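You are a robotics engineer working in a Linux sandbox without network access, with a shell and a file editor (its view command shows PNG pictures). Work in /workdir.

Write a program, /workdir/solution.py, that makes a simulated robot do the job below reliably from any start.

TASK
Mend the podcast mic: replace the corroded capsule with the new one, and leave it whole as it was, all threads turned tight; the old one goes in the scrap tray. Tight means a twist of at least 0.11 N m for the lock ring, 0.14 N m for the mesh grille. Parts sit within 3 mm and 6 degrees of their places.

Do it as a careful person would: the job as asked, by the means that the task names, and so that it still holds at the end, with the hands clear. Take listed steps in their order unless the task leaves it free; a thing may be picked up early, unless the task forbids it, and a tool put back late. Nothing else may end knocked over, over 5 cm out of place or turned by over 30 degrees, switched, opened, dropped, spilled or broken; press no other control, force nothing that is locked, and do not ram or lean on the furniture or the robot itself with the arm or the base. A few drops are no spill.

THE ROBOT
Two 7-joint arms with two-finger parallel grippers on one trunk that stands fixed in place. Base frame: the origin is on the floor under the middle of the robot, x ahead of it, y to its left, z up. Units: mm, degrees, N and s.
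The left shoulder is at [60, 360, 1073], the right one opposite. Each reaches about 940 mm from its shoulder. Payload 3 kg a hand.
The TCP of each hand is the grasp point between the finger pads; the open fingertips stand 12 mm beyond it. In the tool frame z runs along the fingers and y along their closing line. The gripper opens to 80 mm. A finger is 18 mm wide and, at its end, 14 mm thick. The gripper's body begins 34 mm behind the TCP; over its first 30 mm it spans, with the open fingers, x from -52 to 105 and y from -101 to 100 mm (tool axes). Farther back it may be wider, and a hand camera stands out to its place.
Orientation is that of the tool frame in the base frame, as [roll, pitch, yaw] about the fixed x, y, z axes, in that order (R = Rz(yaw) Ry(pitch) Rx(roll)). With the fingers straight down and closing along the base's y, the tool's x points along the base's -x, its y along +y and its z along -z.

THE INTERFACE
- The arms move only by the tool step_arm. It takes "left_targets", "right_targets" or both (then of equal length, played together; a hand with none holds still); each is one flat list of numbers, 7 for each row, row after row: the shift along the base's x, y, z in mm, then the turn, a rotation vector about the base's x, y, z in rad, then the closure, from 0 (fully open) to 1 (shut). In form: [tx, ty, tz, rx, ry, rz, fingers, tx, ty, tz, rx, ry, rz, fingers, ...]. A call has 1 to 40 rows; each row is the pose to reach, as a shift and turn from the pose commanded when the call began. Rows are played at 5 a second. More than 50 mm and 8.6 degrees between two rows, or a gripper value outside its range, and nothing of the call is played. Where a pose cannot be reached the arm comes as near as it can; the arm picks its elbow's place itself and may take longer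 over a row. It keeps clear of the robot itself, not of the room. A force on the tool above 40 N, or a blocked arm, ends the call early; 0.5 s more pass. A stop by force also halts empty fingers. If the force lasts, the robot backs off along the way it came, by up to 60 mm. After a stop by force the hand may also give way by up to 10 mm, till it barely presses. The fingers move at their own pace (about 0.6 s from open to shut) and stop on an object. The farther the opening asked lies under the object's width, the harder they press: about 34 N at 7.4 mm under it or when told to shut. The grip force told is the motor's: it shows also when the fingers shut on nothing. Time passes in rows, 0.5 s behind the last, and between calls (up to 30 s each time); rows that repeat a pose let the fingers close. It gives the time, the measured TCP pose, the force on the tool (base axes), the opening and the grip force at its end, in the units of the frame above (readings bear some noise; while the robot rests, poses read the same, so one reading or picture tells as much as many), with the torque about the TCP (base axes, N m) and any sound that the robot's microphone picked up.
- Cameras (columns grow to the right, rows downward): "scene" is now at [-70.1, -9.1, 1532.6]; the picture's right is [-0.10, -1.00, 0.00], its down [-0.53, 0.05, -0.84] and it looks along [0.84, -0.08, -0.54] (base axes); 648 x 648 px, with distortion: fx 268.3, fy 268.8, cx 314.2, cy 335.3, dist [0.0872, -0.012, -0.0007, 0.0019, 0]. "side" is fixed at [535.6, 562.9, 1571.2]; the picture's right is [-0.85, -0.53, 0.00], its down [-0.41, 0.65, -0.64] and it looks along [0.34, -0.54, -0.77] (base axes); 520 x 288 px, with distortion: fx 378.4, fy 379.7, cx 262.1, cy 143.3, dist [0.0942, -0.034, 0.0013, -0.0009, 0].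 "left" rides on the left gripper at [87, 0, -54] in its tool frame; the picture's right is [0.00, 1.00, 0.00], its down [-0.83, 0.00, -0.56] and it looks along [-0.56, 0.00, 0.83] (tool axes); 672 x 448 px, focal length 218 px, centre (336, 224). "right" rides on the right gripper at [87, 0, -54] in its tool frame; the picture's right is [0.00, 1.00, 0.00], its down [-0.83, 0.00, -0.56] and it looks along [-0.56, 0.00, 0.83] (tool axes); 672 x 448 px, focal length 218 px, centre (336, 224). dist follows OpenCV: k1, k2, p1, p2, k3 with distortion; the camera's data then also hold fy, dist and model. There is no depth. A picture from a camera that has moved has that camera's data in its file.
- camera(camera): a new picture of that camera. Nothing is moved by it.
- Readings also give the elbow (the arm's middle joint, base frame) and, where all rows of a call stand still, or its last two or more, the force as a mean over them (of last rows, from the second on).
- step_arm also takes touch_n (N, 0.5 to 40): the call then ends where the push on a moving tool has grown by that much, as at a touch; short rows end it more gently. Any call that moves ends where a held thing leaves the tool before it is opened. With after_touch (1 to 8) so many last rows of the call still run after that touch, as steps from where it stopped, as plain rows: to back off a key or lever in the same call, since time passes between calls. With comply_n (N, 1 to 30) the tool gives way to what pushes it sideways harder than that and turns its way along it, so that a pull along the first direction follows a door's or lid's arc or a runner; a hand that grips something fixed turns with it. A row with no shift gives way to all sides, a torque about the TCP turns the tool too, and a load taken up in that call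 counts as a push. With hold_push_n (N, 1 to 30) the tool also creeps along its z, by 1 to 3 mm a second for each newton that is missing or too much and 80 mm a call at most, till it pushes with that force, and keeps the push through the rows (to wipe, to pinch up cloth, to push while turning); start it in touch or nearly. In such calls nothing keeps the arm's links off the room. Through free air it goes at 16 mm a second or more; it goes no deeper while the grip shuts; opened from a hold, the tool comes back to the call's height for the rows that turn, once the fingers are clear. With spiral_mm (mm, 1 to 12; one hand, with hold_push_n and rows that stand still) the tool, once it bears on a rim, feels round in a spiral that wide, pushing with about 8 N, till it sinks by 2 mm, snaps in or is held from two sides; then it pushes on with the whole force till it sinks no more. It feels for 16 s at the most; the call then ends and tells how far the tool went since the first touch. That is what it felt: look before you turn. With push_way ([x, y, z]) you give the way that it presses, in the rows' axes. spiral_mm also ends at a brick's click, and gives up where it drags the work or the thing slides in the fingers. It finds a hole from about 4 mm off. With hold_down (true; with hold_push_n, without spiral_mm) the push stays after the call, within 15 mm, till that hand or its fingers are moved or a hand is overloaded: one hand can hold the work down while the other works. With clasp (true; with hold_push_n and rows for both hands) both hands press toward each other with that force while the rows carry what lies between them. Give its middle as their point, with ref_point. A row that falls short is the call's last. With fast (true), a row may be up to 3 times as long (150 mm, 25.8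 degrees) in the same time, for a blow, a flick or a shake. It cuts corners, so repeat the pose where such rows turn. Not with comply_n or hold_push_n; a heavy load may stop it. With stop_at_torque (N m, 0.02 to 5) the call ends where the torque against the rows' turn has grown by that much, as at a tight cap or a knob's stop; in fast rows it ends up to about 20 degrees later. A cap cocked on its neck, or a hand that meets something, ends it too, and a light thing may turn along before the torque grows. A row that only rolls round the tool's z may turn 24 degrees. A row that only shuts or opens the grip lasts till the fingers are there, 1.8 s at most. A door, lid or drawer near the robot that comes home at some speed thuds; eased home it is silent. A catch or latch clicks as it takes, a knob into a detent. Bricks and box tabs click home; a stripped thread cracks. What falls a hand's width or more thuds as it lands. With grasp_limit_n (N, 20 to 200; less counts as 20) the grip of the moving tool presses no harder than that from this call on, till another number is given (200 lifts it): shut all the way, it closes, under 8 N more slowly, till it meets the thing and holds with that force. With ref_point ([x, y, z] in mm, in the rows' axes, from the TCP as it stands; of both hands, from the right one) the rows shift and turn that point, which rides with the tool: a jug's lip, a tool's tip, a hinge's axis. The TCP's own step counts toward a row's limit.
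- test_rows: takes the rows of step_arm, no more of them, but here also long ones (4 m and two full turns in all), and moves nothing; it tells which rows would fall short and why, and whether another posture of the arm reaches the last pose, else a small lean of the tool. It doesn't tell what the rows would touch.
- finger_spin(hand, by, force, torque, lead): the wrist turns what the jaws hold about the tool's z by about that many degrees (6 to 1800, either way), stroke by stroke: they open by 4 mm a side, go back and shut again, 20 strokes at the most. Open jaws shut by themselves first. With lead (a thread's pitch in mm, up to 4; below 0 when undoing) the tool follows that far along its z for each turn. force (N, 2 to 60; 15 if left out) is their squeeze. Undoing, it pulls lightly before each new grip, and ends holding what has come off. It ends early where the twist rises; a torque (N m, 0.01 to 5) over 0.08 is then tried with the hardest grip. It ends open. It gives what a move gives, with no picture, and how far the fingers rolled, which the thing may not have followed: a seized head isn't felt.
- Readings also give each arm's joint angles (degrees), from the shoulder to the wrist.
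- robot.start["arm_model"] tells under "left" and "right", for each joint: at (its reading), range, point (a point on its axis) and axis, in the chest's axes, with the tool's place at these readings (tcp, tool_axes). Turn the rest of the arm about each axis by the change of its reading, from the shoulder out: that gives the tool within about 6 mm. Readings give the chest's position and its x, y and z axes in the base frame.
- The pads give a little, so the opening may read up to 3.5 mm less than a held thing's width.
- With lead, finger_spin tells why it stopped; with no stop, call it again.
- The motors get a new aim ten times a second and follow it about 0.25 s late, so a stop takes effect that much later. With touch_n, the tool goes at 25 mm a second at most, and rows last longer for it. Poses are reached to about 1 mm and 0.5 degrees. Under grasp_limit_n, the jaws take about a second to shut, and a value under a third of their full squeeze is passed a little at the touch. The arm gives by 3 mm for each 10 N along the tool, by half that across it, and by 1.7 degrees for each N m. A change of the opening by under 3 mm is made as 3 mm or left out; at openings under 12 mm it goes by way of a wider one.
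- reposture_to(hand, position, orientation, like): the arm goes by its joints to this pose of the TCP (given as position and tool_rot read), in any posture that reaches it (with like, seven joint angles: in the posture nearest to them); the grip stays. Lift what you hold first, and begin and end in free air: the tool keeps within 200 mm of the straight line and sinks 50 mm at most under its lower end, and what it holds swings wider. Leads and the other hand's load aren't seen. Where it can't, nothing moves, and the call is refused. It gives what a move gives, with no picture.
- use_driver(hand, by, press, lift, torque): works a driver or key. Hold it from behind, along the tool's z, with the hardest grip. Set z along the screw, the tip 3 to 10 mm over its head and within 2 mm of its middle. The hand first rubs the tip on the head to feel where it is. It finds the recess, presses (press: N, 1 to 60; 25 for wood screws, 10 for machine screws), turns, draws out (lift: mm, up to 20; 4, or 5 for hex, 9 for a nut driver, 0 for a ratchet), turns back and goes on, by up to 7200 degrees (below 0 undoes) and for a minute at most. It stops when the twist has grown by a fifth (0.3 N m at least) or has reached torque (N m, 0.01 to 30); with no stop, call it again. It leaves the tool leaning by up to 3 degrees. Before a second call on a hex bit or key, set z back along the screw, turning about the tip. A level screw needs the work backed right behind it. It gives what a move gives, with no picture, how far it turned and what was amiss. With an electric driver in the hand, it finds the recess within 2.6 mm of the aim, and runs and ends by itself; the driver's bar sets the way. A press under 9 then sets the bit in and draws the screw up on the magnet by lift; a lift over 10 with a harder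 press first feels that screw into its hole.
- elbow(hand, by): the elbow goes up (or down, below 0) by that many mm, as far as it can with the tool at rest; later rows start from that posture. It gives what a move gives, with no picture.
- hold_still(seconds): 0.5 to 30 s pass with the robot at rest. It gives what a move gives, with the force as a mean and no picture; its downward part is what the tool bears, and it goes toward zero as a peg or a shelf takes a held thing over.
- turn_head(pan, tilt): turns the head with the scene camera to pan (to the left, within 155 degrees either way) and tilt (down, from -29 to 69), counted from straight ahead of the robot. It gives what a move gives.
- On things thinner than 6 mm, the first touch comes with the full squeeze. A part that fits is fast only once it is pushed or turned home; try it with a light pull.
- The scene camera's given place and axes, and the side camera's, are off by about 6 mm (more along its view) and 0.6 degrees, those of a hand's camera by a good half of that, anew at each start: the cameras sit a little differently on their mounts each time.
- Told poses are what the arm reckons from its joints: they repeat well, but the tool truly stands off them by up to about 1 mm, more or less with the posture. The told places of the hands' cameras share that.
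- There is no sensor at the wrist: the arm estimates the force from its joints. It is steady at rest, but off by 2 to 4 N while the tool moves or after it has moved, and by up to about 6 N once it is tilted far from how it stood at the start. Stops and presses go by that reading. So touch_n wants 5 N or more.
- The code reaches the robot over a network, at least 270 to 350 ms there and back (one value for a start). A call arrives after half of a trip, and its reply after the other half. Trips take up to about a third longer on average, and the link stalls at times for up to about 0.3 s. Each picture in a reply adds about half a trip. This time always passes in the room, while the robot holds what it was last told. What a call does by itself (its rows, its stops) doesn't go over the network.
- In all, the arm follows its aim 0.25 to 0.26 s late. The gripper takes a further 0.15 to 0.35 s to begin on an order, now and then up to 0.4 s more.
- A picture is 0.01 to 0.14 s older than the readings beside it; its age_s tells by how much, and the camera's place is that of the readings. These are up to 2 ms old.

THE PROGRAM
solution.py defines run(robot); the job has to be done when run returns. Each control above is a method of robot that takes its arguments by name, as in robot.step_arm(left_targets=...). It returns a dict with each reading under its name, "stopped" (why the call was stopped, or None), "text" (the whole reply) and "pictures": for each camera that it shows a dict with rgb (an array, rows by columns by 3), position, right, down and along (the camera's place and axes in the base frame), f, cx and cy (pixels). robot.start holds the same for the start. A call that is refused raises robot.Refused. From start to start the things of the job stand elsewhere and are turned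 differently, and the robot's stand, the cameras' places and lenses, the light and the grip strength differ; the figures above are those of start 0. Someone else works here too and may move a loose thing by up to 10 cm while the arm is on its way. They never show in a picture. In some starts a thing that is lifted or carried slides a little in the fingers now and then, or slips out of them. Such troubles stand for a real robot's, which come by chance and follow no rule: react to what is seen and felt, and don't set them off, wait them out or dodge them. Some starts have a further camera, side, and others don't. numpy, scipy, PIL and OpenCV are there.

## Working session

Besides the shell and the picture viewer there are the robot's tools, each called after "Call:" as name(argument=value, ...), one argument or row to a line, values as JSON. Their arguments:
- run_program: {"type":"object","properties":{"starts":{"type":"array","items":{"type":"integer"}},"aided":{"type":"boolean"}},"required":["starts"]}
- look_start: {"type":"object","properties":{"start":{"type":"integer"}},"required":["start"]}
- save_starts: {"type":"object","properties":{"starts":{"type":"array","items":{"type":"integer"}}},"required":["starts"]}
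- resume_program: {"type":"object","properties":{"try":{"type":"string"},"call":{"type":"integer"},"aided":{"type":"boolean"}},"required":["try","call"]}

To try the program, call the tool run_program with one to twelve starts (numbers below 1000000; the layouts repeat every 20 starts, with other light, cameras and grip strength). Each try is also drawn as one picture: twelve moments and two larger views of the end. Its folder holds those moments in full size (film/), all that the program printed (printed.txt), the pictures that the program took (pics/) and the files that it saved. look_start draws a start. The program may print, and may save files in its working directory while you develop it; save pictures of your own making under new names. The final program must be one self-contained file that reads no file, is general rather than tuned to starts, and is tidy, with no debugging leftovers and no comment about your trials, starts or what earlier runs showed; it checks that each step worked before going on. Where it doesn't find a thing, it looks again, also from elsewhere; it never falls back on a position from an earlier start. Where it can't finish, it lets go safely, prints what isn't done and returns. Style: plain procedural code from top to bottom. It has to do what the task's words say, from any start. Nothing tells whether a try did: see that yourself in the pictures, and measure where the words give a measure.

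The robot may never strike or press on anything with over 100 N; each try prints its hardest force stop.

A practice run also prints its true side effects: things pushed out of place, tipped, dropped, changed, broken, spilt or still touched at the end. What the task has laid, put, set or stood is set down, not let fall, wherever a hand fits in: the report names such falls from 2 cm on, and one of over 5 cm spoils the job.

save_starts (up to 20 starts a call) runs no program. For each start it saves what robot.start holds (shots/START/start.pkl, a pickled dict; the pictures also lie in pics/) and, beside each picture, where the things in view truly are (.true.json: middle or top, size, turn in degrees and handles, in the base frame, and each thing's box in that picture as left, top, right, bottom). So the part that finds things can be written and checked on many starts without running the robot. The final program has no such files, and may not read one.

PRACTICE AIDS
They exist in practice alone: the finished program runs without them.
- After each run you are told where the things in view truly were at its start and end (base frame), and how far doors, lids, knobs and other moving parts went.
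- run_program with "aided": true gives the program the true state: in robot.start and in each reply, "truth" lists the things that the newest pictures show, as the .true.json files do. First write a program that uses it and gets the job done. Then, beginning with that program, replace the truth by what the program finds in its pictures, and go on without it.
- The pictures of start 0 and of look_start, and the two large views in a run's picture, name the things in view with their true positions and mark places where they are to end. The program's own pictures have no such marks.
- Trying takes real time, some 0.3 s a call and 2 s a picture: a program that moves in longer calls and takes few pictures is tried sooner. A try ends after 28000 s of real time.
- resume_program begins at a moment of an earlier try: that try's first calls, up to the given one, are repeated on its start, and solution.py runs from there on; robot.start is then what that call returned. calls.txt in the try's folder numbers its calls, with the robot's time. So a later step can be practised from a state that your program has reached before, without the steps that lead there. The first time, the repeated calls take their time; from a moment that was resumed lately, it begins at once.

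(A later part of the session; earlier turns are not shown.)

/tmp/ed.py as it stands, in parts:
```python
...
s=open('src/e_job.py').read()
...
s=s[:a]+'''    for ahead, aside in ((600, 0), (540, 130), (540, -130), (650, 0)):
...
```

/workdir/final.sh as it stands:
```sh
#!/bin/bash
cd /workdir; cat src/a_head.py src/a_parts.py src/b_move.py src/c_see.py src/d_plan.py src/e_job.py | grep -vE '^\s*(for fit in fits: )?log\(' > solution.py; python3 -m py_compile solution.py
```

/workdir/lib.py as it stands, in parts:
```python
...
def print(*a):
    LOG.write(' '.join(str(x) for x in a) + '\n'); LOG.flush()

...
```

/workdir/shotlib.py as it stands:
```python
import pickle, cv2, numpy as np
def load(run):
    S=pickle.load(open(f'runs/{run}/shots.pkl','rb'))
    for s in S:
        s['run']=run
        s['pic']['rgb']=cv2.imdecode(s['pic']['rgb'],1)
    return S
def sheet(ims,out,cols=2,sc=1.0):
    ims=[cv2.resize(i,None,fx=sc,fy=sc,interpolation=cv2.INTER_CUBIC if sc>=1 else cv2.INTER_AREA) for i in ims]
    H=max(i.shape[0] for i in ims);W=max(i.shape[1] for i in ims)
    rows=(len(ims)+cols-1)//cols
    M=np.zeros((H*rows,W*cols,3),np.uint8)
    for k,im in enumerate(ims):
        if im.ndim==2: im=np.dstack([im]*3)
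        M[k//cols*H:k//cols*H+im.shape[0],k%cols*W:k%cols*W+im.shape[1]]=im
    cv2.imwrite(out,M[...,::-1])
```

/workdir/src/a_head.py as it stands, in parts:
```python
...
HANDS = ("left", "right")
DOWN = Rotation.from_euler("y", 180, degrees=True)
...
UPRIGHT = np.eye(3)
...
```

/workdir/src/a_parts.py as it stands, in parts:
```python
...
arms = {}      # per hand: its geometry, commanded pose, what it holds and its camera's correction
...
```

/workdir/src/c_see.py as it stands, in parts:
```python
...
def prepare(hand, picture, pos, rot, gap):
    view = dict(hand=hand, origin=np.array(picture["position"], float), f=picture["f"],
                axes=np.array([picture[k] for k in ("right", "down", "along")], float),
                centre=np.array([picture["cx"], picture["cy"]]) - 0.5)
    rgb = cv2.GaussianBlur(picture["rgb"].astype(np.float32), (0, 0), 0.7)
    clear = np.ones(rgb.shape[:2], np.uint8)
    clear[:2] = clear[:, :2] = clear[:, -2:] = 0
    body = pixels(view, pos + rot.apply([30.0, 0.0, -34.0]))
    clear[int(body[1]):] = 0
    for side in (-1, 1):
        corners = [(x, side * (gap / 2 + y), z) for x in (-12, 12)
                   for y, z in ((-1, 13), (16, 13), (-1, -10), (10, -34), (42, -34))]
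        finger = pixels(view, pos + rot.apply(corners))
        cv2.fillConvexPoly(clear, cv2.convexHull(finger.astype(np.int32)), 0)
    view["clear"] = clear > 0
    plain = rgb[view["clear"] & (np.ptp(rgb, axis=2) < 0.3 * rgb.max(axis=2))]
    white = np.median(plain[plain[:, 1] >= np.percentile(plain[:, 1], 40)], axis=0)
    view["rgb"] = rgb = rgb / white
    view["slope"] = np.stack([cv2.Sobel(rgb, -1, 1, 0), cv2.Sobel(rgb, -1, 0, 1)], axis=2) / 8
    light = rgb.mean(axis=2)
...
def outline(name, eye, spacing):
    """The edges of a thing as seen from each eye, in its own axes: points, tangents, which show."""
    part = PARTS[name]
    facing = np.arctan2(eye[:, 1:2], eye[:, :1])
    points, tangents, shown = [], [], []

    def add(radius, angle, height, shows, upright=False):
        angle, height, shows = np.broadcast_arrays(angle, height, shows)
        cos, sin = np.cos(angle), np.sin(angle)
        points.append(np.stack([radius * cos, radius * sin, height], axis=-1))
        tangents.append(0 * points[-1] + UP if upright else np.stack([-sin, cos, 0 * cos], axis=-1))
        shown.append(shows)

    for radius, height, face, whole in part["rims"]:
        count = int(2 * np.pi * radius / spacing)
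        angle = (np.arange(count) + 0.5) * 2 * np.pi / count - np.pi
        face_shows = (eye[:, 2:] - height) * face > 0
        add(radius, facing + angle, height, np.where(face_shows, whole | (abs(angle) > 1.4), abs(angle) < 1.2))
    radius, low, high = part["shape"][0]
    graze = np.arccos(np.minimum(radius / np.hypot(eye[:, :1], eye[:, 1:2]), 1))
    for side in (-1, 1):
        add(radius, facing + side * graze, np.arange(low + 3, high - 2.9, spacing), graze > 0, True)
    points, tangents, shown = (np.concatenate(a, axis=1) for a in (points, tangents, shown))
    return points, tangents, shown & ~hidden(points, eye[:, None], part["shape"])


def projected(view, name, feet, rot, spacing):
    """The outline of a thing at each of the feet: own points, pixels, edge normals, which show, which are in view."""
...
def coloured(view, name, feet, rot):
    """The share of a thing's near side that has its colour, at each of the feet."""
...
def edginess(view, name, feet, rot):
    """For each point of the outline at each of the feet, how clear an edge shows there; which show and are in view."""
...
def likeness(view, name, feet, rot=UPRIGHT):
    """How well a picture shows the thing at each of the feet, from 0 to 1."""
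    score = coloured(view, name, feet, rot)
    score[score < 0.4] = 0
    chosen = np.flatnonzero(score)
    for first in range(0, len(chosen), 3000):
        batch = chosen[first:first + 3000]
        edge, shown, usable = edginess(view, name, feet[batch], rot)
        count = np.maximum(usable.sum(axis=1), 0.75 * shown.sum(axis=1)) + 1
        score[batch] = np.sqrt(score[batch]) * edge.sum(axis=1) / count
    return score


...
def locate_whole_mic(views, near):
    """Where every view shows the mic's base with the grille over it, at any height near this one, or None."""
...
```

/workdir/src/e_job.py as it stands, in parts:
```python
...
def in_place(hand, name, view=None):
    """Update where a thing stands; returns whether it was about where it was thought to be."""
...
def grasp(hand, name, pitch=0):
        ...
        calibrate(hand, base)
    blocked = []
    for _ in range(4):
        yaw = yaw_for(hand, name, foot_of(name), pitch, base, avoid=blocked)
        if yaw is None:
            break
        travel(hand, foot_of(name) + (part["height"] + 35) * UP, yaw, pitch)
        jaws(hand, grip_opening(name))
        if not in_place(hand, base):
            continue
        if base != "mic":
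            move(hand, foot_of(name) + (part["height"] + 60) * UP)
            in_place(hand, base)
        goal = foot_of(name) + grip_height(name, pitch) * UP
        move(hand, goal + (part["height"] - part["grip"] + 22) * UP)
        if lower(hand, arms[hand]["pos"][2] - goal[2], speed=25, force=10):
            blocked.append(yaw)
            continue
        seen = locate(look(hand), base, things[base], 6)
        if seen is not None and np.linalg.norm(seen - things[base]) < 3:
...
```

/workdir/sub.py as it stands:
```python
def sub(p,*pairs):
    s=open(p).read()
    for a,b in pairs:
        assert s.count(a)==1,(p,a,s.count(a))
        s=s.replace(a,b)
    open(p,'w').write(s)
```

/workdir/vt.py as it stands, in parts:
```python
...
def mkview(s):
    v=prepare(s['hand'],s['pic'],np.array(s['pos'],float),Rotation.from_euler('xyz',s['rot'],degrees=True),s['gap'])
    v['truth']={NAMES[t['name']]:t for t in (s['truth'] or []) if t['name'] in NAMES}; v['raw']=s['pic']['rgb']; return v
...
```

Call:
run_program(
  starts=[23,20,21,26,27,32,33,34,35,36,37,38],
  aided=true,
)

```text
start 23: the program ran to its end; ended at 995 s after 301 calls; force stops 0; side effects: none; picture: runs/048_start23/film.png
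truly, at the start (base frame, mm): podcast mic middle [678.0, 38.0, 768.0], turned -70.0 degrees; new capsule middle [760.0, 182.0, 757.0], turned 155.0 degrees; pop liner middle [678.0, 38.0, 816.0], turned -70.0 degrees; lock ring middle [678.0, 38.0, 795.0], turned -70.0 degrees; mesh grille middle [678.0, 38.0, 808.0], turned -70.0 degrees; pod scrap top [810.0, -130.0, 744.0], turned -90.0 degrees; pink keycap middle [700.0, 362.0, 746.0], turned -90.0 degrees; cream keycap middle [675.0, 410.0, 746.0], turned -90.0 degrees; cream keycap middle [750.0, 362.0, 746.0], turned -90.0 degrees; pink keycap middle [725.0, 410.0, 746.0], turned -90.0 degrees; scrap tray middle [810.0, -130.0, 754.0], turned -90.0 degrees; cream keycap middle [800.0, 362.0, 746.0], turned -90.0 degrees; cream keycap middle [775.0, 410.0, 746.0], turned -90.0 degrees; black knob middle [670.0, 515.0, 748.0], turned -90.0 degrees; teal keycap middle [825.0, 410.0, 746.0], turned -90.0 degrees; black knob middle [670.0, 570.0, 748.0], turned -90.0 degrees
truly, at the end (base frame, mm): podcast mic middle [677.0, 38.0, 768.0], turned -76.0 degrees; new capsule middle [677.0, 37.0, 803.0], turned 104.0 degrees; pop liner middle [678.0, 37.0, 816.0], turned -104.0 degrees; lock ring middle [677.0, 38.0, 795.0], turned -167.0 degrees; mesh grille middle [677.0, 38.0, 808.0], turned -72.0 degrees; corroded capsule middle [810.0, -133.0, 761.0], turned -99.0 degrees; pod scrap top [810.0, -130.0, 744.0], turned -90.0 degrees; cream keycap middle [675.0, 410.0, 746.0], turned -90.0 degrees; black knob middle [670.0, 515.0, 748.0], turned -90.0 degrees; black knob middle [670.0, 570.0, 748.0], turned -90.0 degrees; pink keycap middle [700.0, 362.0, 746.0], turned -90.0 degrees; pink keycap middle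 [725.0, 410.0, 746.0], turned -90.0 degrees; cream keycap middle [750.0, 362.0, 746.0], turned -90.0 degrees; cream keycap middle [775.0, 410.0, 746.0], turned -90.0 degrees
Setback: the pop liner is not standing where it was
The mic is mended.

start 20: the program ran to its end; ended at 1313 s after 381 calls; force stops 0; side effects: none; picture: runs/048_start20/film.png
truly, at the start (base frame, mm): podcast mic middle [829.0, 137.0, 768.0], turned -48.0 degrees; new capsule middle [844.0, 271.0, 757.0], turned 54.0 degrees; pop liner middle [829.0, 137.0, 816.0], turned -48.0 degrees; lock ring middle [829.0, 137.0, 795.0], turned -48.0 degrees; mesh grille middle [829.0, 137.0, 808.0], turned -48.0 degrees; pod scrap top [860.0, -30.0, 744.0], turned -90.0 degrees; pink keycap middle [750.0, 462.0, 746.0], turned -90.0 degrees; cream keycap middle [725.0, 510.0, 746.0], turned -90.0 degrees; cream keycap middle [800.0, 462.0, 746.0], turned -90.0 degrees; pink keycap middle [775.0, 510.0, 746.0], turned -90.0 degrees; black knob middle [720.0, 615.0, 748.0], turned -90.0 degrees; cream keycap middle [825.0, 510.0, 746.0], turned -90.0 degrees; cream keycap middle [850.0, 462.0, 746.0], turned -90.0 degrees; scrap tray middle [860.0, -30.0, 754.0], turned -90.0 degrees; teal keycap middle [875.0, 510.0, 746.0], turned -90.0 degrees; black knob middle [720.0, 670.0, 748.0], turned -90.0 degrees
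truly, at the end (base frame, mm): podcast mic middle [829.0, 137.0, 768.0], turned -47.0 degrees; new capsule middle [829.0, 137.0, 803.0], turned 42.0 degrees; pop liner middle [830.0, 137.0, 816.0], turned -47.0 degrees; lock ring middle [829.0, 137.0, 795.0], turned -45.0 degrees; mesh grille middle [829.0, 137.0, 808.0], turned -40.0 degrees; corroded capsule middle [862.0, -30.0, 761.0], turned -33.0 degrees; pod scrap top [860.0, -30.0, 744.0], turned -90.0 degrees; cream keycap middle [725.0, 510.0, 746.0], turned -90.0 degrees; pink keycap middle [750.0, 462.0, 746.0], turned -90.0 degrees; black knob middle [720.0, 615.0, 748.0], turned -90.0 degrees; pink keycap middle [775.0, 510.0, 746.0], turned -90.0 degrees
Setback: the mesh grille slipped out of the fingers
The mic is mended.

start 21: the program ran to its end; ended at 883 s after 263 calls; force stops 0; side effects: none; picture: runs/048_start21/film.png
truly, at the start (base frame, mm): podcast mic middle [818.0, 183.0, 768.0], turned -114.0 degrees; new capsule middle [661.0, 205.0, 757.0], turned 30.0 degrees; pop liner middle [818.0, 183.0, 816.0], turned -114.0 degrees; lock ring middle [818.0, 183.0, 795.0], turned -114.0 degrees; mesh grille middle [818.0, 183.0, 808.0], turned -114.0 degrees; pod scrap top [810.0, -30.0, 744.0], turned -90.0 degrees; scrap tray middle [810.0, -30.0, 754.0], turned -90.0 degrees; pink keycap middle [700.0, 462.0, 746.0], turned -90.0 degrees; cream keycap middle [675.0, 510.0, 746.0], turned -90.0 degrees; pink keycap middle [725.0, 510.0, 746.0], turned -90.0 degrees; cream keycap middle [750.0, 462.0, 746.0], turned -90.0 degrees; black knob middle [670.0, 615.0, 748.0], turned -90.0 degrees
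truly, at the end (base frame, mm): podcast mic middle [817.0, 183.0, 768.0], turned -125.0 degrees; new capsule middle [817.0, 183.0, 803.0], turned 4.0 degrees; pop liner middle [817.0, 182.0, 816.0], turned -119.0 degrees; lock ring middle [817.0, 183.0, 795.0], turned -130.0 degrees; mesh grille middle [817.0, 183.0, 808.0], turned -123.0 degrees; corroded capsule middle [807.0, -31.0, 761.0], turned -128.0 degrees; pod scrap top [810.0, -30.0, 744.0], turned -90.0 degrees; cream keycap middle [675.0, 510.0, 746.0], turned -90.0 degrees; pink keycap middle [700.0, 462.0, 746.0], turned -90.0 degrees; black knob middle [670.0, 615.0, 748.0], turned -90.0 degrees; cream keycap middle [750.0, 462.0, 746.0], turned -90.0 degrees; black knob middle [670.0, 670.0, 748.0], turned -90.0 degrees; cream keycap middle [775.0, 510.0, 746.0], turned -90.0 degrees
The mic is mended.

start 26: the program ran to its end; ended at 1225 s after 343 calls; force stops 0; side effects: none; picture: runs/048_start26/film.png
truly, at the start (base frame, mm): podcast mic middle [805.0, 57.0, 768.0], turned -48.0 degrees; new capsule middle [762.0, 240.0, 757.0], turned -17.0 degrees; pop liner middle [805.0, 57.0, 816.0], turned -48.0 degrees; lock ring middle [805.0, 57.0, 795.0], turned -48.0 degrees; mesh grille middle [805.0, 57.0, 808.0], turned -48.0 degrees; pod scrap top [860.0, -130.0, 744.0], turned -90.0 degrees; scrap tray middle [860.0, -130.0, 754.0], turned -90.0 degrees
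truly, at the end (base frame, mm): podcast mic middle [806.0, 57.0, 768.0], turned -56.0 degrees; new capsule middle [806.0, 57.0, 803.0], turned -55.0 degrees; pop liner middle [807.0, 56.0, 816.0], turned -48.0 degrees; lock ring middle [806.0, 57.0, 795.0], turned -49.0 degrees; mesh grille middle [806.0, 57.0, 808.0], turned -46.0 degrees; corroded capsule middle [858.0, -129.0, 761.0], turned -67.0 degrees; pod scrap top [860.0, -130.0, 744.0], turned -90.0 degrees; cream keycap middle [725.0, 410.0, 746.0], turned -90.0 degrees; black knob middle [720.0, 515.0, 748.0], turned -90.0 degrees; black knob middle [720.0, 570.0, 748.0], turned -90.0 degrees; pink keycap middle [750.0, 362.0, 746.0], turned -90.0 degrees; pink keycap middle [775.0, 410.0, 746.0], turned -90.0 degrees
Setback: the corroded capsule slipped out of the fingers
The mic is mended.

start 27: the program ran to its end; ended at 1331 s after 380 calls; force stops 0; side effects: none; picture: runs/048_start27/film.png
truly, at the start (base frame, mm): podcast mic middle [809.0, -107.0, 768.0], turned -126.0 degrees; new capsule middle [807.0, 79.0, 757.0], turned -21.0 degrees; pop liner middle [809.0, -107.0, 816.0], turned -126.0 degrees; lock ring middle [809.0, -107.0, 795.0], turned -126.0 degrees; mesh grille middle [809.0, -107.0, 808.0], turned -126.0 degrees; pod scrap top [810.0, -280.0, 744.0], turned -90.0 degrees; pink keycap middle [700.0, 212.0, 746.0], turned -90.0 degrees; scrap tray middle [810.0, -280.0, 754.0], turned -90.0 degrees; cream keycap middle [675.0, 260.0, 746.0], turned -90.0 degrees; cream keycap middle [750.0, 212.0, 746.0], turned -90.0 degrees; pink keycap middle [725.0, 260.0, 746.0], turned -90.0 degrees; cream keycap middle [800.0, 212.0, 746.0], turned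 -90.0 degrees; cream keycap middle [775.0, 260.0, 746.0], turned -90.0 degrees; black knob middle [670.0, 365.0, 748.0], turned -90.0 degrees; teal keycap middle [825.0, 260.0, 746.0], turned -90.0 degrees
truly, at the end (base frame, mm): podcast mic middle [809.0, -108.0, 768.0], turned -141.0 degrees; new capsule middle [810.0, -108.0, 803.0], turned -77.0 degrees; pop liner middle [810.0, -108.0, 816.0], turned -134.0 degrees; lock ring middle [809.0, -108.0, 795.0], turned 50.0 degrees; mesh grille middle [809.0, -108.0, 808.0], turned 50.0 degrees; corroded capsule middle [809.0, -283.0, 761.0], turned -136.0 degrees; pod scrap top [810.0, -280.0, 744.0], turned -90.0 degrees; black knob middle [670.0, 420.0, 748.0], turned -90.0 degrees; black knob middle [670.0, 365.0, 748.0], turned -90.0 degrees; cream keycap middle [675.0, 260.0, 746.0], turned -90.0 degrees; keypad base middle [760.0, 465.0, 757.0], turned -90.0 degrees; pink keycap middle [725.0, 260.0, 746.0], turned -90.0 degrees; pink keycap middle [700.0, 212.0, 746.0], turned -90.0 degrees
Setback: the new capsule does not go onto the mic
The mic is mended.

start 32: the program ran to its end; ended at 1032 s after 324 calls; force stops 0; side effects: none; picture: runs/048_start32/film.png
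truly, at the start (base frame, mm): podcast mic middle [700.0, 104.0, 768.0], turned -77.0 degrees; new capsule middle [838.0, 228.0, 757.0], turned -35.0 degrees; pop liner middle [700.0, 104.0, 816.0], turned -77.0 degrees; lock ring middle [700.0, 104.0, 795.0], turned -77.0 degrees; mesh grille middle [700.0, 104.0, 808.0], turned -77.0 degrees; pod scrap top [810.0, -80.0, 744.0], turned -90.0 degrees; pink keycap middle [700.0, 412.0, 746.0], turned -90.0 degrees; cream keycap middle [675.0, 460.0, 746.0], turned -90.0 degrees; cream keycap middle [750.0, 412.0, 746.0], turned -90.0 degrees; pink keycap middle [725.0, 460.0, 746.0], turned -90.0 degrees; cream keycap middle [800.0, 412.0, 746.0], turned -90.0 degrees; cream keycap middle [775.0, 460.0, 746.0], turned -90.0 degrees; scrap tray middle [810.0, -80.0, 754.0], turned -90.0 degrees; teal keycap middle [825.0, 460.0, 746.0], turned -90.0 degrees; black knob middle [670.0, 565.0, 748.0], turned -90.0 degrees
truly, at the end (base frame, mm): podcast mic middle [700.0, 104.0, 768.0], turned -84.0 degrees; new capsule middle [700.0, 103.0, 803.0], turned -56.0 degrees; pop liner middle [701.0, 103.0, 816.0], turned -74.0 degrees; lock ring middle [700.0, 104.0, 795.0], turned -71.0 degrees; mesh grille middle [700.0, 104.0, 808.0], turned -74.0 degrees; corroded capsule middle [813.0, -78.0, 761.0], turned -92.0 degrees; pod scrap top [810.0, -80.0, 744.0], turned -90.0 degrees; cream keycap middle [675.0, 460.0, 746.0], turned -90.0 degrees; black knob middle [670.0, 565.0, 748.0], turned -90.0 degrees; pink keycap middle [700.0, 412.0, 746.0], turned -90.0 degrees; pink keycap middle [725.0, 460.0, 746.0], turned -90.0 degrees; black knob middle [670.0, 620.0, 748.0], turned -90.0 degrees; cream keycap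 middle [750.0, 412.0, 746.0], turned -90.0 degrees; cream keycap middle [775.0, 460.0, 746.0], turned -90.0 degrees
Setback: the pop liner is not standing where it was
The mic is mended.

start 33: the program ran to its end; ended at 1116 s after 309 calls; force stops 0; side effects: none; picture: runs/048_start33/film.png
truly, at the start (base frame, mm): podcast mic middle [736.0, -43.0, 768.0], turned -107.0 degrees; new capsule middle [699.0, 155.0, 757.0], turned -11.0 degrees; pop liner middle [736.0, -43.0, 816.0], turned -107.0 degrees; lock ring middle [736.0, -43.0, 795.0], turned -107.0 degrees; mesh grille middle [736.0, -43.0, 808.0], turned -107.0 degrees; pod scrap top [810.0, -180.0, 744.0], turned -90.0 degrees; pink keycap middle [700.0, 312.0, 746.0], turned -90.0 degrees; cream keycap middle [675.0, 360.0, 746.0], turned -90.0 degrees; cream keycap middle [750.0, 312.0, 746.0], turned -90.0 degrees; pink keycap middle [725.0, 360.0, 746.0], turned -90.0 degrees; scrap tray middle [810.0, -180.0, 754.0], turned -90.0 degrees; cream keycap middle [800.0, 312.0, 746.0], turned -90.0 degrees; cream keycap middle [775.0, 360.0, 746.0], turned -90.0 degrees; teal keycap middle [825.0, 360.0, 746.0], turned -90.0 degrees; black knob middle [670.0, 465.0, 748.0], turned -90.0 degrees; black knob middle [670.0, 520.0, 748.0], turned -90.0 degrees
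truly, at the end (base frame, mm): podcast mic middle [735.0, -47.0, 768.0], turned -118.0 degrees; new capsule middle [735.0, -48.0, 803.0], turned -119.0 degrees; pop liner middle [735.0, -48.0, 816.0], turned -111.0 degrees; lock ring middle [735.0, -47.0, 795.0], turned 62.0 degrees; mesh grille middle [735.0, -47.0, 808.0], turned 68.0 degrees; corroded capsule middle [810.0, -184.0, 761.0], turned -120.0 degrees; pod scrap top [810.0, -180.0, 744.0], turned -90.0 degrees; black knob middle [670.0, 465.0, 748.0], turned -90.0 degrees; black knob middle [670.0, 520.0, 748.0], turned -90.0 degrees; cream keycap middle [675.0, 360.0, 746.0], turned -90.0 degrees; pink keycap middle [700.0, 312.0, 746.0], turned -90.0 degrees; pink keycap middle [725.0, 360.0, 746.0], turned -90.0 degrees; cream keycap middle [750.0, 312.0, 746.0], turned -90.0 degrees; keypad base middle [760.0, 565.0, 757.0], turned -90.0 degrees; cream keycap middle [775.0, 360.0, 746.0], turned -90.0 degrees
The mic is mended.

start 34: the program ran to its end; ended at 1075 s after 335 calls; force stops 0; side effects: none; picture: runs/048_start34/film.png
truly, at the start (base frame, mm): podcast mic middle [779.0, 139.0, 768.0], turned -99.0 degrees; new capsule middle [736.0, 260.0, 757.0], turned -8.0 degrees; pop liner middle [779.0, 139.0, 816.0], turned -99.0 degrees; lock ring middle [779.0, 139.0, 795.0], turned -99.0 degrees; mesh grille middle [779.0, 139.0, 808.0], turned -99.0 degrees; pod scrap top [810.0, -30.0, 744.0], turned -90.0 degrees; pink keycap middle [700.0, 462.0, 746.0], turned -90.0 degrees; cream keycap middle [675.0, 510.0, 746.0], turned -90.0 degrees; cream keycap middle [750.0, 462.0, 746.0], turned -90.0 degrees; pink keycap middle [725.0, 510.0, 746.0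], turned -90.0 degrees; scrap tray middle [810.0, -30.0, 754.0], turned -90.0 degrees; cream keycap middle [800.0, 462.0, 746.0], turned -90.0 degrees; cream keycap middle [775.0, 510.0, 746.0], turned -90.0 degrees; black knob middle [670.0, 615.0, 748.0], turned -90.0 degrees; teal keycap middle [825.0, 510.0, 746.0], turned -90.0 degrees
truly, at the end (base frame, mm): podcast mic middle [778.0, 139.0, 768.0], turned -105.0 degrees; new capsule middle [778.0, 139.0, 803.0], turned -39.0 degrees; pop liner middle [780.0, 139.0, 816.0], turned -98.0 degrees; lock ring middle [778.0, 139.0, 795.0], turned -100.0 degrees; mesh grille middle [778.0, 139.0, 808.0], turned -94.0 degrees; corroded capsule middle [811.0, -30.0, 761.0], turned -110.0 degrees; pod scrap top [810.0, -30.0, 744.0], turned -90.0 degrees; cream keycap middle [675.0, 510.0, 746.0], turned -90.0 degrees; pink keycap middle [700.0, 462.0, 746.0], turned -90.0 degrees; black knob middle [670.0, 615.0, 748.0], turned -90.0 degrees; pink keycap middle [725.0, 510.0, 746.0], turned -90.0 degrees; cream keycap middle [750.0, 462.0, 746.0], turned -90.0 degrees; black knob middle [670.0, 670.0, 748.0], turned -90.0 degrees; cream keycap middle [775.0, 510.0, 746.0], turned -90.0 degrees
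solution.py:339: RuntimeWarning: divide by zero encountered in divide
  graze = np.arccos(np.minimum(radius / np.hypot(eye[:, :1], eye[:, 1:2]), 1))
Setback: the lock ring slipped out of the fingers
Setback: the lock ring does not go onto the mic
The mic is mended.

start 35: the program did not end by itself; ended at 5 s after 4 calls; force stops 0; side effects: none; picture: runs/048_start35/film.png
truly, at the start (base frame, mm): podcast mic middle [812.0, 205.0, 768.0], turned -125.0 degrees; new capsule middle [708.0, 394.0, 757.0], turned -107.0 degrees; pop liner middle [812.0, 205.0, 816.0], turned -125.0 degrees; mesh grille middle [812.0, 205.0, 808.0], turned -125.0 degrees; pod scrap top [860.0, 20.0, 744.0], turned -90.0 degrees; pink keycap middle [750.0, 512.0, 746.0], turned -90.0 degrees; cream keycap middle [725.0, 560.0, 746.0], turned -90.0 degrees; cream keycap middle [800.0, 512.0, 746.0], turned -90.0 degrees; pink keycap middle [775.0, 560.0, 746.0], turned -90.0 degrees; black knob middle [720.0, 665.0, 748.0], turned -90.0 degrees; cream keycap middle [825.0, 560.0, 746.0], turned -90.0 degrees; cream keycap middle [850.0, 512.0, 746.0], turned -90.0 degrees; black knob middle [720.0, 720.0, 748.0], turned -90.0 degrees; teal keycap middle [875.0, 560.0, 746.0], turned -90.0 degrees
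truly, at the end (base frame, mm): podcast mic middle [812.0, 205.0, 768.0], turned -125.0 degrees; new capsule middle [708.0, 394.0, 757.0], turned -107.0 degrees; pop liner middle [812.0, 205.0, 816.0], turned -125.0 degrees; lock ring middle [812.0, 205.0, 795.0], turned -125.0 degrees; mesh grille middle [812.0, 205.0, 808.0], turned -125.0 degrees; pod scrap top [860.0, 20.0, 744.0], turned -90.0 degrees; pink keycap middle [750.0, 512.0, 746.0], turned -90.0 degrees; cream keycap middle [725.0, 560.0, 746.0], turned -90.0 degrees; cream keycap middle [800.0, 512.0, 746.0], turned -90.0 degrees; scrap tray middle [860.0, 20.0, 754.0], turned -90.0 degrees; pink keycap middle [775.0, 560.0, 746.0], turned -90.0 degrees; cream keycap middle [850.0, 512.0, 746.0], turned -90.0 degrees; cream keycap middle [825.0, 560.0, 746.0], turned -90.0 degrees; black knob middle [720.0, 665.0, 748.0], turned -90.0 degrees; teal keycap middle [875.0, 560.0, 746.0], turned -90.0 degrees; black knob middle [720.0, 720.0, 748.0], turned -90.0 degrees

start 36: the program ran to its end; ended at 975 s after 301 calls; force stops 0; side effects: none; picture: runs/048_start36/film.png
truly, at the start (base frame, mm): podcast mic middle [756.0, 69.0, 768.0], turned -78.0 degrees; new capsule middle [855.0, 67.0, 757.0], turned 62.0 degrees; pop liner middle [756.0, 69.0, 816.0], turned -78.0 degrees; lock ring middle [756.0, 69.0, 795.0], turned -78.0 degrees; mesh grille middle [756.0, 69.0, 808.0], turned -78.0 degrees; pod scrap top [810.0, -80.0, 744.0], turned -90.0 degrees; pink keycap middle [700.0, 412.0, 746.0], turned -90.0 degrees; cream keycap middle [675.0, 460.0, 746.0], turned -90.0 degrees; cream keycap middle [750.0, 412.0, 746.0], turned -90.0 degrees; pink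 keycap middle [725.0, 460.0, 746.0], turned -90.0 degrees; cream keycap middle [800.0, 412.0, 746.0], turned -90.0 degrees; scrap tray middle [810.0, -80.0, 754.0], turned -90.0 degrees; cream keycap middle [775.0, 460.0, 746.0], turned -90.0 degrees; black knob middle [670.0, 565.0, 748.0], turned -90.0 degrees; teal keycap middle [825.0, 460.0, 746.0], turned -90.0 degrees; black knob middle [670.0, 620.0, 748.0], turned -90.0 degrees
truly, at the end (base frame, mm): podcast mic middle [755.0, 68.0, 768.0], turned -78.0 degrees; new capsule middle [755.0, 68.0, 803.0], turned 44.0 degrees; pop liner middle [755.0, 67.0, 816.0], turned -78.0 degrees; lock ring middle [755.0, 68.0, 795.0], turned -78.0 degrees; mesh grille middle [755.0, 68.0, 808.0], turned -73.0 degrees; corroded capsule middle [811.0, -81.0, 761.0], turned -89.0 degrees; pod scrap top [810.0, -80.0, 744.0], turned -90.0 degrees; cream keycap middle [675.0, 460.0, 746.0], turned -90.0 degrees; black knob middle [670.0, 565.0, 748.0], turned -90.0 degrees; pink keycap middle [700.0, 412.0, 746.0], turned -90.0 degrees; pink keycap middle [725.0, 460.0, 746.0], turned -90.0 degrees; black knob middle [670.0, 620.0, 748.0], turned -90.0 degrees; cream keycap middle [750.0, 412.0, 746.0], turned -90.0 degrees; cream keycap middle [775.0, 460.0, 746.0], turned -90.0 degrees
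The mic is mended.

start 37: the program did not end by itself; ended at 4 s after 4 calls; force stops 0; side effects: none; picture: runs/048_start37/film.png
truly, at the start (base frame, mm): podcast mic middle [686.0, 106.0, 768.0], turned -84.0 degrees; new capsule middle [791.0, 111.0, 757.0], turned 54.0 degrees; pop liner middle [686.0, 106.0, 816.0], turned -84.0 degrees; lock ring middle [686.0, 106.0, 795.0], turned -84.0 degrees; mesh grille middle [686.0, 106.0, 808.0], turned -84.0 degrees; pod scrap top [810.0, -80.0, 744.0], turned -90.0 degrees; pink keycap middle [700.0, 412.0, 746.0], turned -90.0 degrees; cream keycap middle [675.0, 460.0, 746.0], turned -90.0 degrees; cream keycap middle [750.0, 412.0, 746.0], turned -90.0 degrees; pink keycap middle [725.0, 460.0, 746.0], turned -90.0 degrees; cream keycap middle [800.0, 412.0, 746.0], turned -90.0 degrees; cream keycap middle [775.0, 460.0, 746.0], turned -90.0 degrees; black knob middle [670.0, 565.0, 748.0], turned -90.0 degrees; teal keycap middle [825.0, 460.0, 746.0], turned -90.0 degrees; black knob middle [670.0, 620.0, 748.0], turned -90.0 degrees; scrap tray middle [810.0, -80.0, 754.0], turned -90.0 degrees
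truly, at the end (base frame, mm): podcast mic middle [686.0, 106.0, 768.0], turned -84.0 degrees; new capsule middle [791.0, 111.0, 757.0], turned 54.0 degrees; pop liner middle [686.0, 106.0, 816.0], turned -84.0 degrees; lock ring middle [686.0, 106.0, 795.0], turned -84.0 degrees; mesh grille middle [686.0, 106.0, 808.0], turned -84.0 degrees; pod scrap top [810.0, -80.0, 744.0], turned -90.0 degrees; pink keycap middle [700.0, 412.0, 746.0], turned -90.0 degrees; cream keycap middle [675.0, 460.0, 746.0], turned -90.0 degrees; cream keycap middle [750.0, 412.0, 746.0], turned -90.0 degrees; scrap tray middle [810.0, -80.0, 754.0], turned -90.0 degrees; pink keycap middle [725.0, 460.0, 746.0], turned -90.0 degrees; cream keycap middle [800.0, 412.0, 746.0], turned -90.0 degrees; cream keycap middle [775.0, 460.0, 746.0], turned -90.0 degrees; teal keycap middle [825.0, 460.0, 746.0], turned -90.0 degrees; black knob middle [670.0, 565.0, 748.0], turned -90.0 degrees; black knob middle [670.0, 620.0, 748.0], turned -90.0 degrees

start 38: the program ran to its end; ended at 907 s after 302 calls; force stops 0; side effects: none; picture: runs/048_start38/film.png
truly, at the start (base frame, mm): podcast mic middle [699.0, 151.0, 768.0], turned -83.0 degrees; new capsule middle [863.0, 270.0, 757.0], turned -52.0 degrees; pop liner middle [699.0, 151.0, 816.0], turned -83.0 degrees; lock ring middle [699.0, 151.0, 795.0], turned -83.0 degrees; mesh grille middle [699.0, 151.0, 808.0], turned -83.0 degrees; pod scrap top [860.0, 20.0, 744.0], turned -90.0 degrees; pink keycap middle [750.0, 512.0, 746.0], turned -90.0 degrees; cream keycap middle [725.0, 560.0, 746.0], turned -90.0 degrees; scrap tray middle [860.0, 20.0, 754.0], turned -90.0 degrees; pink keycap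 middle [775.0, 560.0, 746.0], turned -90.0 degrees; cream keycap middle [800.0, 512.0, 746.0], turned -90.0 degrees; black knob middle [720.0, 665.0, 748.0], turned -90.0 degrees; cream keycap middle [825.0, 560.0, 746.0], turned -90.0 degrees; cream keycap middle [850.0, 512.0, 746.0], turned -90.0 degrees; black knob middle [720.0, 720.0, 748.0], turned -90.0 degrees; teal keycap middle [875.0, 560.0, 746.0], turned -90.0 degrees
truly, at the end (base frame, mm): podcast mic middle [699.0, 153.0, 768.0], turned -78.0 degrees; new capsule middle [863.0, 270.0, 757.0], turned -52.0 degrees; pop liner middle [706.0, 14.0, 754.0], turned -108.0 degrees; lock ring middle [804.0, 205.0, 747.0], turned -88.0 degrees; mesh grille middle [699.0, 299.0, 770.0], turned -111.0 degrees; corroded capsule middle [698.0, 153.0, 803.0], turned -78.0 degrees; pod scrap top [860.0, 20.0, 744.0], turned -90.0 degrees; cream keycap middle [725.0, 560.0, 746.0], turned -90.0 degrees; pink keycap middle [750.0, 512.0, 746.0], turned -90.0 degrees; pink keycap middle [775.0, 560.0, 746.0], turned -90.0 degrees; black knob middle [720.0, 665.0, 748.0], turned -90.0 degrees
Setback: the corroded capsule could not be gripped
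Setback: the corroded capsule could not be gripped
Setback: the corroded capsule could not be gripped
Setback: the corroded capsule could not be gripped
Not done: the corroded capsule is not in the scrap tray; the new capsule is not fitted; the lock ring is not fitted; the pop liner is not fitted; the mesh grille is not fitted
```

```bash
cd /workdir; cat runs/048_start35/printed.txt; tail -3 runs/048_start35/log.txt | cut -c1-200; ls runs/048_start35; dmesg 2>/dev/null | tail -5; ./LL 048_start38 '.' 108 175 | grep -v "travel\|cam[0-9]* . views" | cut -c1-170 | head -70
```

```text
#2 3.4 survey<get_ready r [599.4, -1.5, 980.2] [-179.8, 14.8, 179.8] F [-1.0, -0.5, 0.1] Mz -0.0 gap 80.0 e1349 j 6 112 47  
#3 cam0 l survey<get_ready {'ring': [812, 205, 795, -125, 0]}
#4 cam1 r survey<get_ready 
calls.txt
film
film.png
log.txt
pics
printed.txt
solution.py
#108 442.6 lift_off<unscrew l [698,153.6,807.5] [180,-0.1,-176.7] F [0.9,-0.3,1.6] Mz -0.0 gap 35.6 e1253 j 0 98 21
#109 444.9 lift_off<unscrew l [698,153.7,814.1] [180,-0.1,-176.7] F [0.9,-0.9,1.3] Mz -0.2 gap 35.6 e1258 j 0 98 21
#110 cam25 l lift_off<unscrew
lift 0.4
#113 lower<set_dow l[804.5,204.9,751.9] y168 F[0.4,0.1,2.4] M-0.1 g35.6 ["STOP 20t
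#114 457.6 let_go<set_down<put_aside l [804.5,204.9,751.9] [180,0.2,168.4] F [0.2,0.1,2.4] Mz -0.1 gap 49.5 e1133 j 1 64 1
#115 459.3 let_go<set_down<put_aside l [805.2,205,801.9] [180,0.2,168.4] F [0.2,-0.3,0.7] Mz -0.2 gap 49.5 e1166 j 1 67 1
#116 cam26 l in_place<put_aside
   loc ring 12 [804.4,206.6,738.7] score 0.70 err [0.4,1.6]
#120 469.7 grasp<pull_off<scrap l [697.9,153.4,858.4] [-179.8,-35.2,-18] F [-0.2,0,-0.1] Mz 0.0 gap 49.5 e1282 j 4 110 -109
#121 cam27 l in_place<grasp
   loc mic 12 None
   loc mic 150 [697.9,154.1,738.7] score 0.73 err [-1.1,1.1]
   loc mic 150 [697.8,154.5,738.7] score 0.72 err [-1.2,1.5]
#128 483.6 grasp<pull_off<scrap l [697.3,154.2,858.5] [-179.8,-35,-18.2] F [-0.7,0.4,0.1] Mz -0.0 gap 49.5 e1281 j 10 110 -107
#129 cam30 l in_place<grasp
   loc mic 12 None
   loc mic 150 [698.1,154.1,738.7] score 0.72 err [-0.9,1.1]
   loc mic 150 [697.6,154.5,738.7] score 0.71 err [-1.4,1.5]
#136 497.2 grasp<pull_off<scrap l [697.4,154.2,858.8] [180,-35.2,-17.8] F [-0.4,-0.3,-0.3] Mz -0.1 gap 49.5 e1280 j 14 109 -105
#137 cam33 l in_place<grasp
   loc mic 12 None
   loc mic 150 [697.9,154.3,738.7] score 0.73 err [-1.1,1.3]
   loc mic 150 [697.9,154.1,738.7] score 0.72 err [-1.1,1.1]
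#144 511.0 grasp<pull_off<scrap l [697.9,154.4,858.3] [179.9,-35,-17.8] F [-1.3,1,0.5] Mz -0.1 gap 49.5 e1278 j 16 109 -106
#145 cam36 l in_place<grasp
   loc mic 12 None
   loc mic 150 [698,154.4,738.7] score 0.73 err [-1,1.4]
   loc mic 150 [697.7,154.3,738.7] score 0.71 err [-1.3,1.3]
TROUBLE the corroded capsule could not be gripped
#151 521.5 recover l [700.2,154.8,928.2] [-179.9,0.2,77.3] F [0.1,-0.5,1.4] Mz -0.1 gap 79.5 e1295 j 29 97 -73
   loc mic 4 [698,154,738.7] score 0.72 err [-1,1]
   wide [697.7,153.7,801.4] 3.3 [47.4,41.3,40.8,35.7]
   wide [698.9,153.7,805.6] 4.2 [45.9,33.1,24.4,29.4]
   wide [576.7,249.5,747.6] 84.0 [12.1,21.7,23.5,16.6]
   wide [578.6,295.7,751.7] 107.1 [15.1,22.1,0,20.2]
   wide [576.6,269.3,747.5] 81.4 [16.4,15.3,7.2,16.3]
FOUND old [698,154.2,802.5] 1.6 -90.4 53.3 true [698,153,803] 0
#169 592.9 grasp<pull_off<scrap l [697.3,154.5,853.3] [179.9,-35.1,-18.1] F [-0.1,0.7,1] Mz -0.1 gap 47.9 e1275 j 14 109 -105
#170 cam47 l in_place<grasp
   loc mic 12 None
   loc mic 150 [697.8,154,738.7] score 0.73 err [-1.2,1]
   loc mic 150 [697.7,154.4,738.7] score 0.72 err [-1.3,1.4]
```

```bash
cd /workdir && cat > t23.py <<'EOF'
from vt import *
S=load('048_start38'); s=S[27]; arms['left']['lens']=s['lens']; v=mkview(s); f=np.array([698,154,738.7])
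print(likeness(v,'mic',f[None]), coloured(v,'mic',f[None],UPRIGHT)); e,sh,us=edginess(v,'mic',f[None],UPRIGHT); print(e.sum(),sh.sum(),us.sum())
im=v['raw'].copy(); _,at,nr,sh,us=projected(v,'mic',f[None],UPRIGHT,3.)
for p in at[0][us[0]]: cv2.circle(im,tuple(p.astype(int)),1,(255,0,255),-1)
m=v['raw'].copy(); m[v['is']['black']]=(0,255,0); m[~v['clear']]//=2
sheet([im,m],'pics/s38.png',2)
EOF
python3 t23.py
```

```text
[0.22672146] [1.]
1.5870501893382856 8 2
```

View /workdir/pics/s38.png

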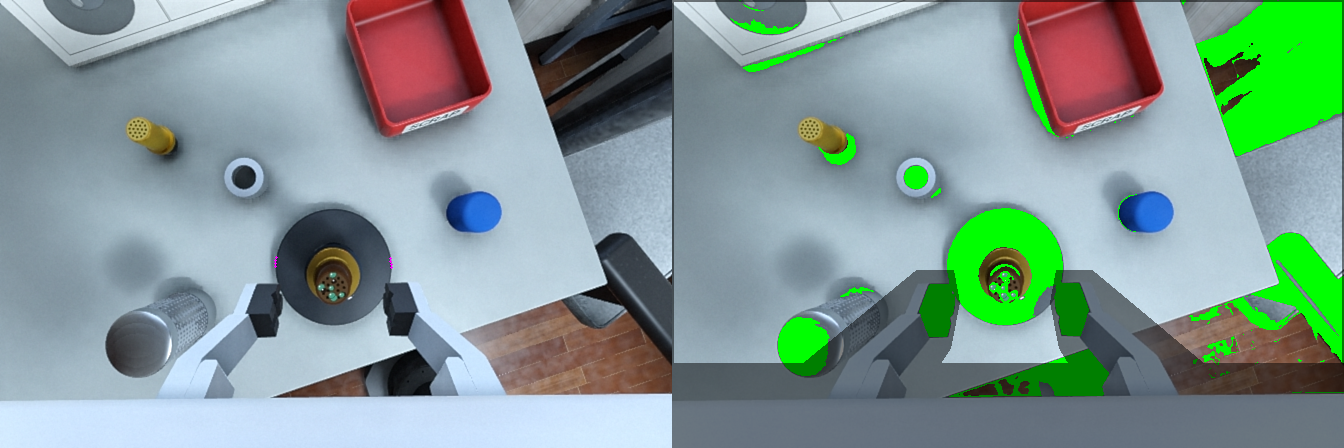

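```bash
cd /workdir && cat > /tmp/ed.py <<'EOF'
from sub import sub
sub('src/c_see.py',
('''    points, tangents, shown = [], [], []

''','''    points, tangents, shown = [], [], []

    def graze(radius):
        """How far round from its near side a cylinder's wall shows."""
        return np.arccos(radius / np.maximum(np.hypot(eye[:, :1], eye[:, 1:2]), radius))

'''),
('''        add(radius, facing + angle, height, np.where(face_shows, whole | (abs(angle) > 1.4), abs(angle) < 1.2))
''','''        far = abs(angle) > np.minimum(2 * graze(radius), 1.4)
        add(radius, facing + angle, height, np.where(face_shows, whole | far, abs(angle) < 1.2))
'''),
('''    graze = np.arccos(np.minimum(radius / np.hypot(eye[:, :1], eye[:, 1:2]), 1))
    for side in (-1, 1):
        add(radius, facing + side * graze, np.arange(low + 3, high - 2.9, spacing), graze > 0, True)
''','''    for side in (-1, 1):
        add(radius, facing + side * graze(radius), np.arange(low + 3, high - 2.9, spacing), graze(radius) > 0, True)
'''),
('''    score = coloured(view, name, feet, rot)
    score[score < 0.4] = 0
    chosen = np.flatnonzero(score)
    for first in range(0, len(chosen), 3000):
        batch = chosen[first:first + 3000]
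        edge, shown, usable = edginess(view, name, feet[batch], rot)
        count = np.maximum(usable.sum(axis=1), 0.75 * shown.sum(axis=1)) + 1
        score[batch] = np.sqrt(score[batch]) * edge.sum(axis=1) / count
    return score
''','''    if len(feet) > 3000:
        return np.concatenate([likeness(view, name, feet[i:i + 3000], rot) for i in range(0, len(feet), 3000)])
    colour = coloured(view, name, feet, rot)
    score, chosen = np.zeros(len(feet)), colour >= 0.4
    if chosen.any():
        edge, shown, usable = edginess(view, name, feet[chosen], rot)
        count = np.maximum(usable.sum(axis=1), 0.75 * shown.sum(axis=1)) + 1
        score[chosen] = np.sqrt(colour[chosen]) * edge.sum(axis=1) / count
    return score
'''))
sub('src/e_job.py',
('''        if not in_place(hand, base):
            continue
''','''        if not in_place(hand, base):
            blocked.append(yaw)
            continue
'''))
EOF
python3 /tmp/ed.py; python3 t23.py; cat > t24.py <<'EOF'
from vt import *
import resource
for run in ('048_start35','048_start37','048_start23'):
    import json,glob
    V=[]
    for h in HANDS:
        f=sorted(glob.glob(f'runs/{run}/pics/*_{h}.png'))[1]; j=json.load(open(f[:-3]+'json')); j['rgb']=cv2.imread(f)[...,::-1]
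        rot=Rotation.from_euler('yz',[-15,0],degrees=True)*DOWN
        V.append(prepare(h,j,np.array(j['position'])-rot.apply([87,0,-54]),rot,80))
    t0=time.time(); print(locate_whole_mic(V,np.array([750,(V[0]['origin'][1]+V[1]['origin'][1])/2,740])),time.time()-t0,resource.getrusage(0).ru_maxrss/1e3)
EOF
python3 t24.py
```

```text
[0.6721835] [1.]
10.754935952433673 20 14
[810.  206.4 740. ] 17.200744152069092 178.744
[686.  108.6 740. ] 16.78196430206299 179.916
[678.   40.8 740. ] 15.943565607070923 181.452
```

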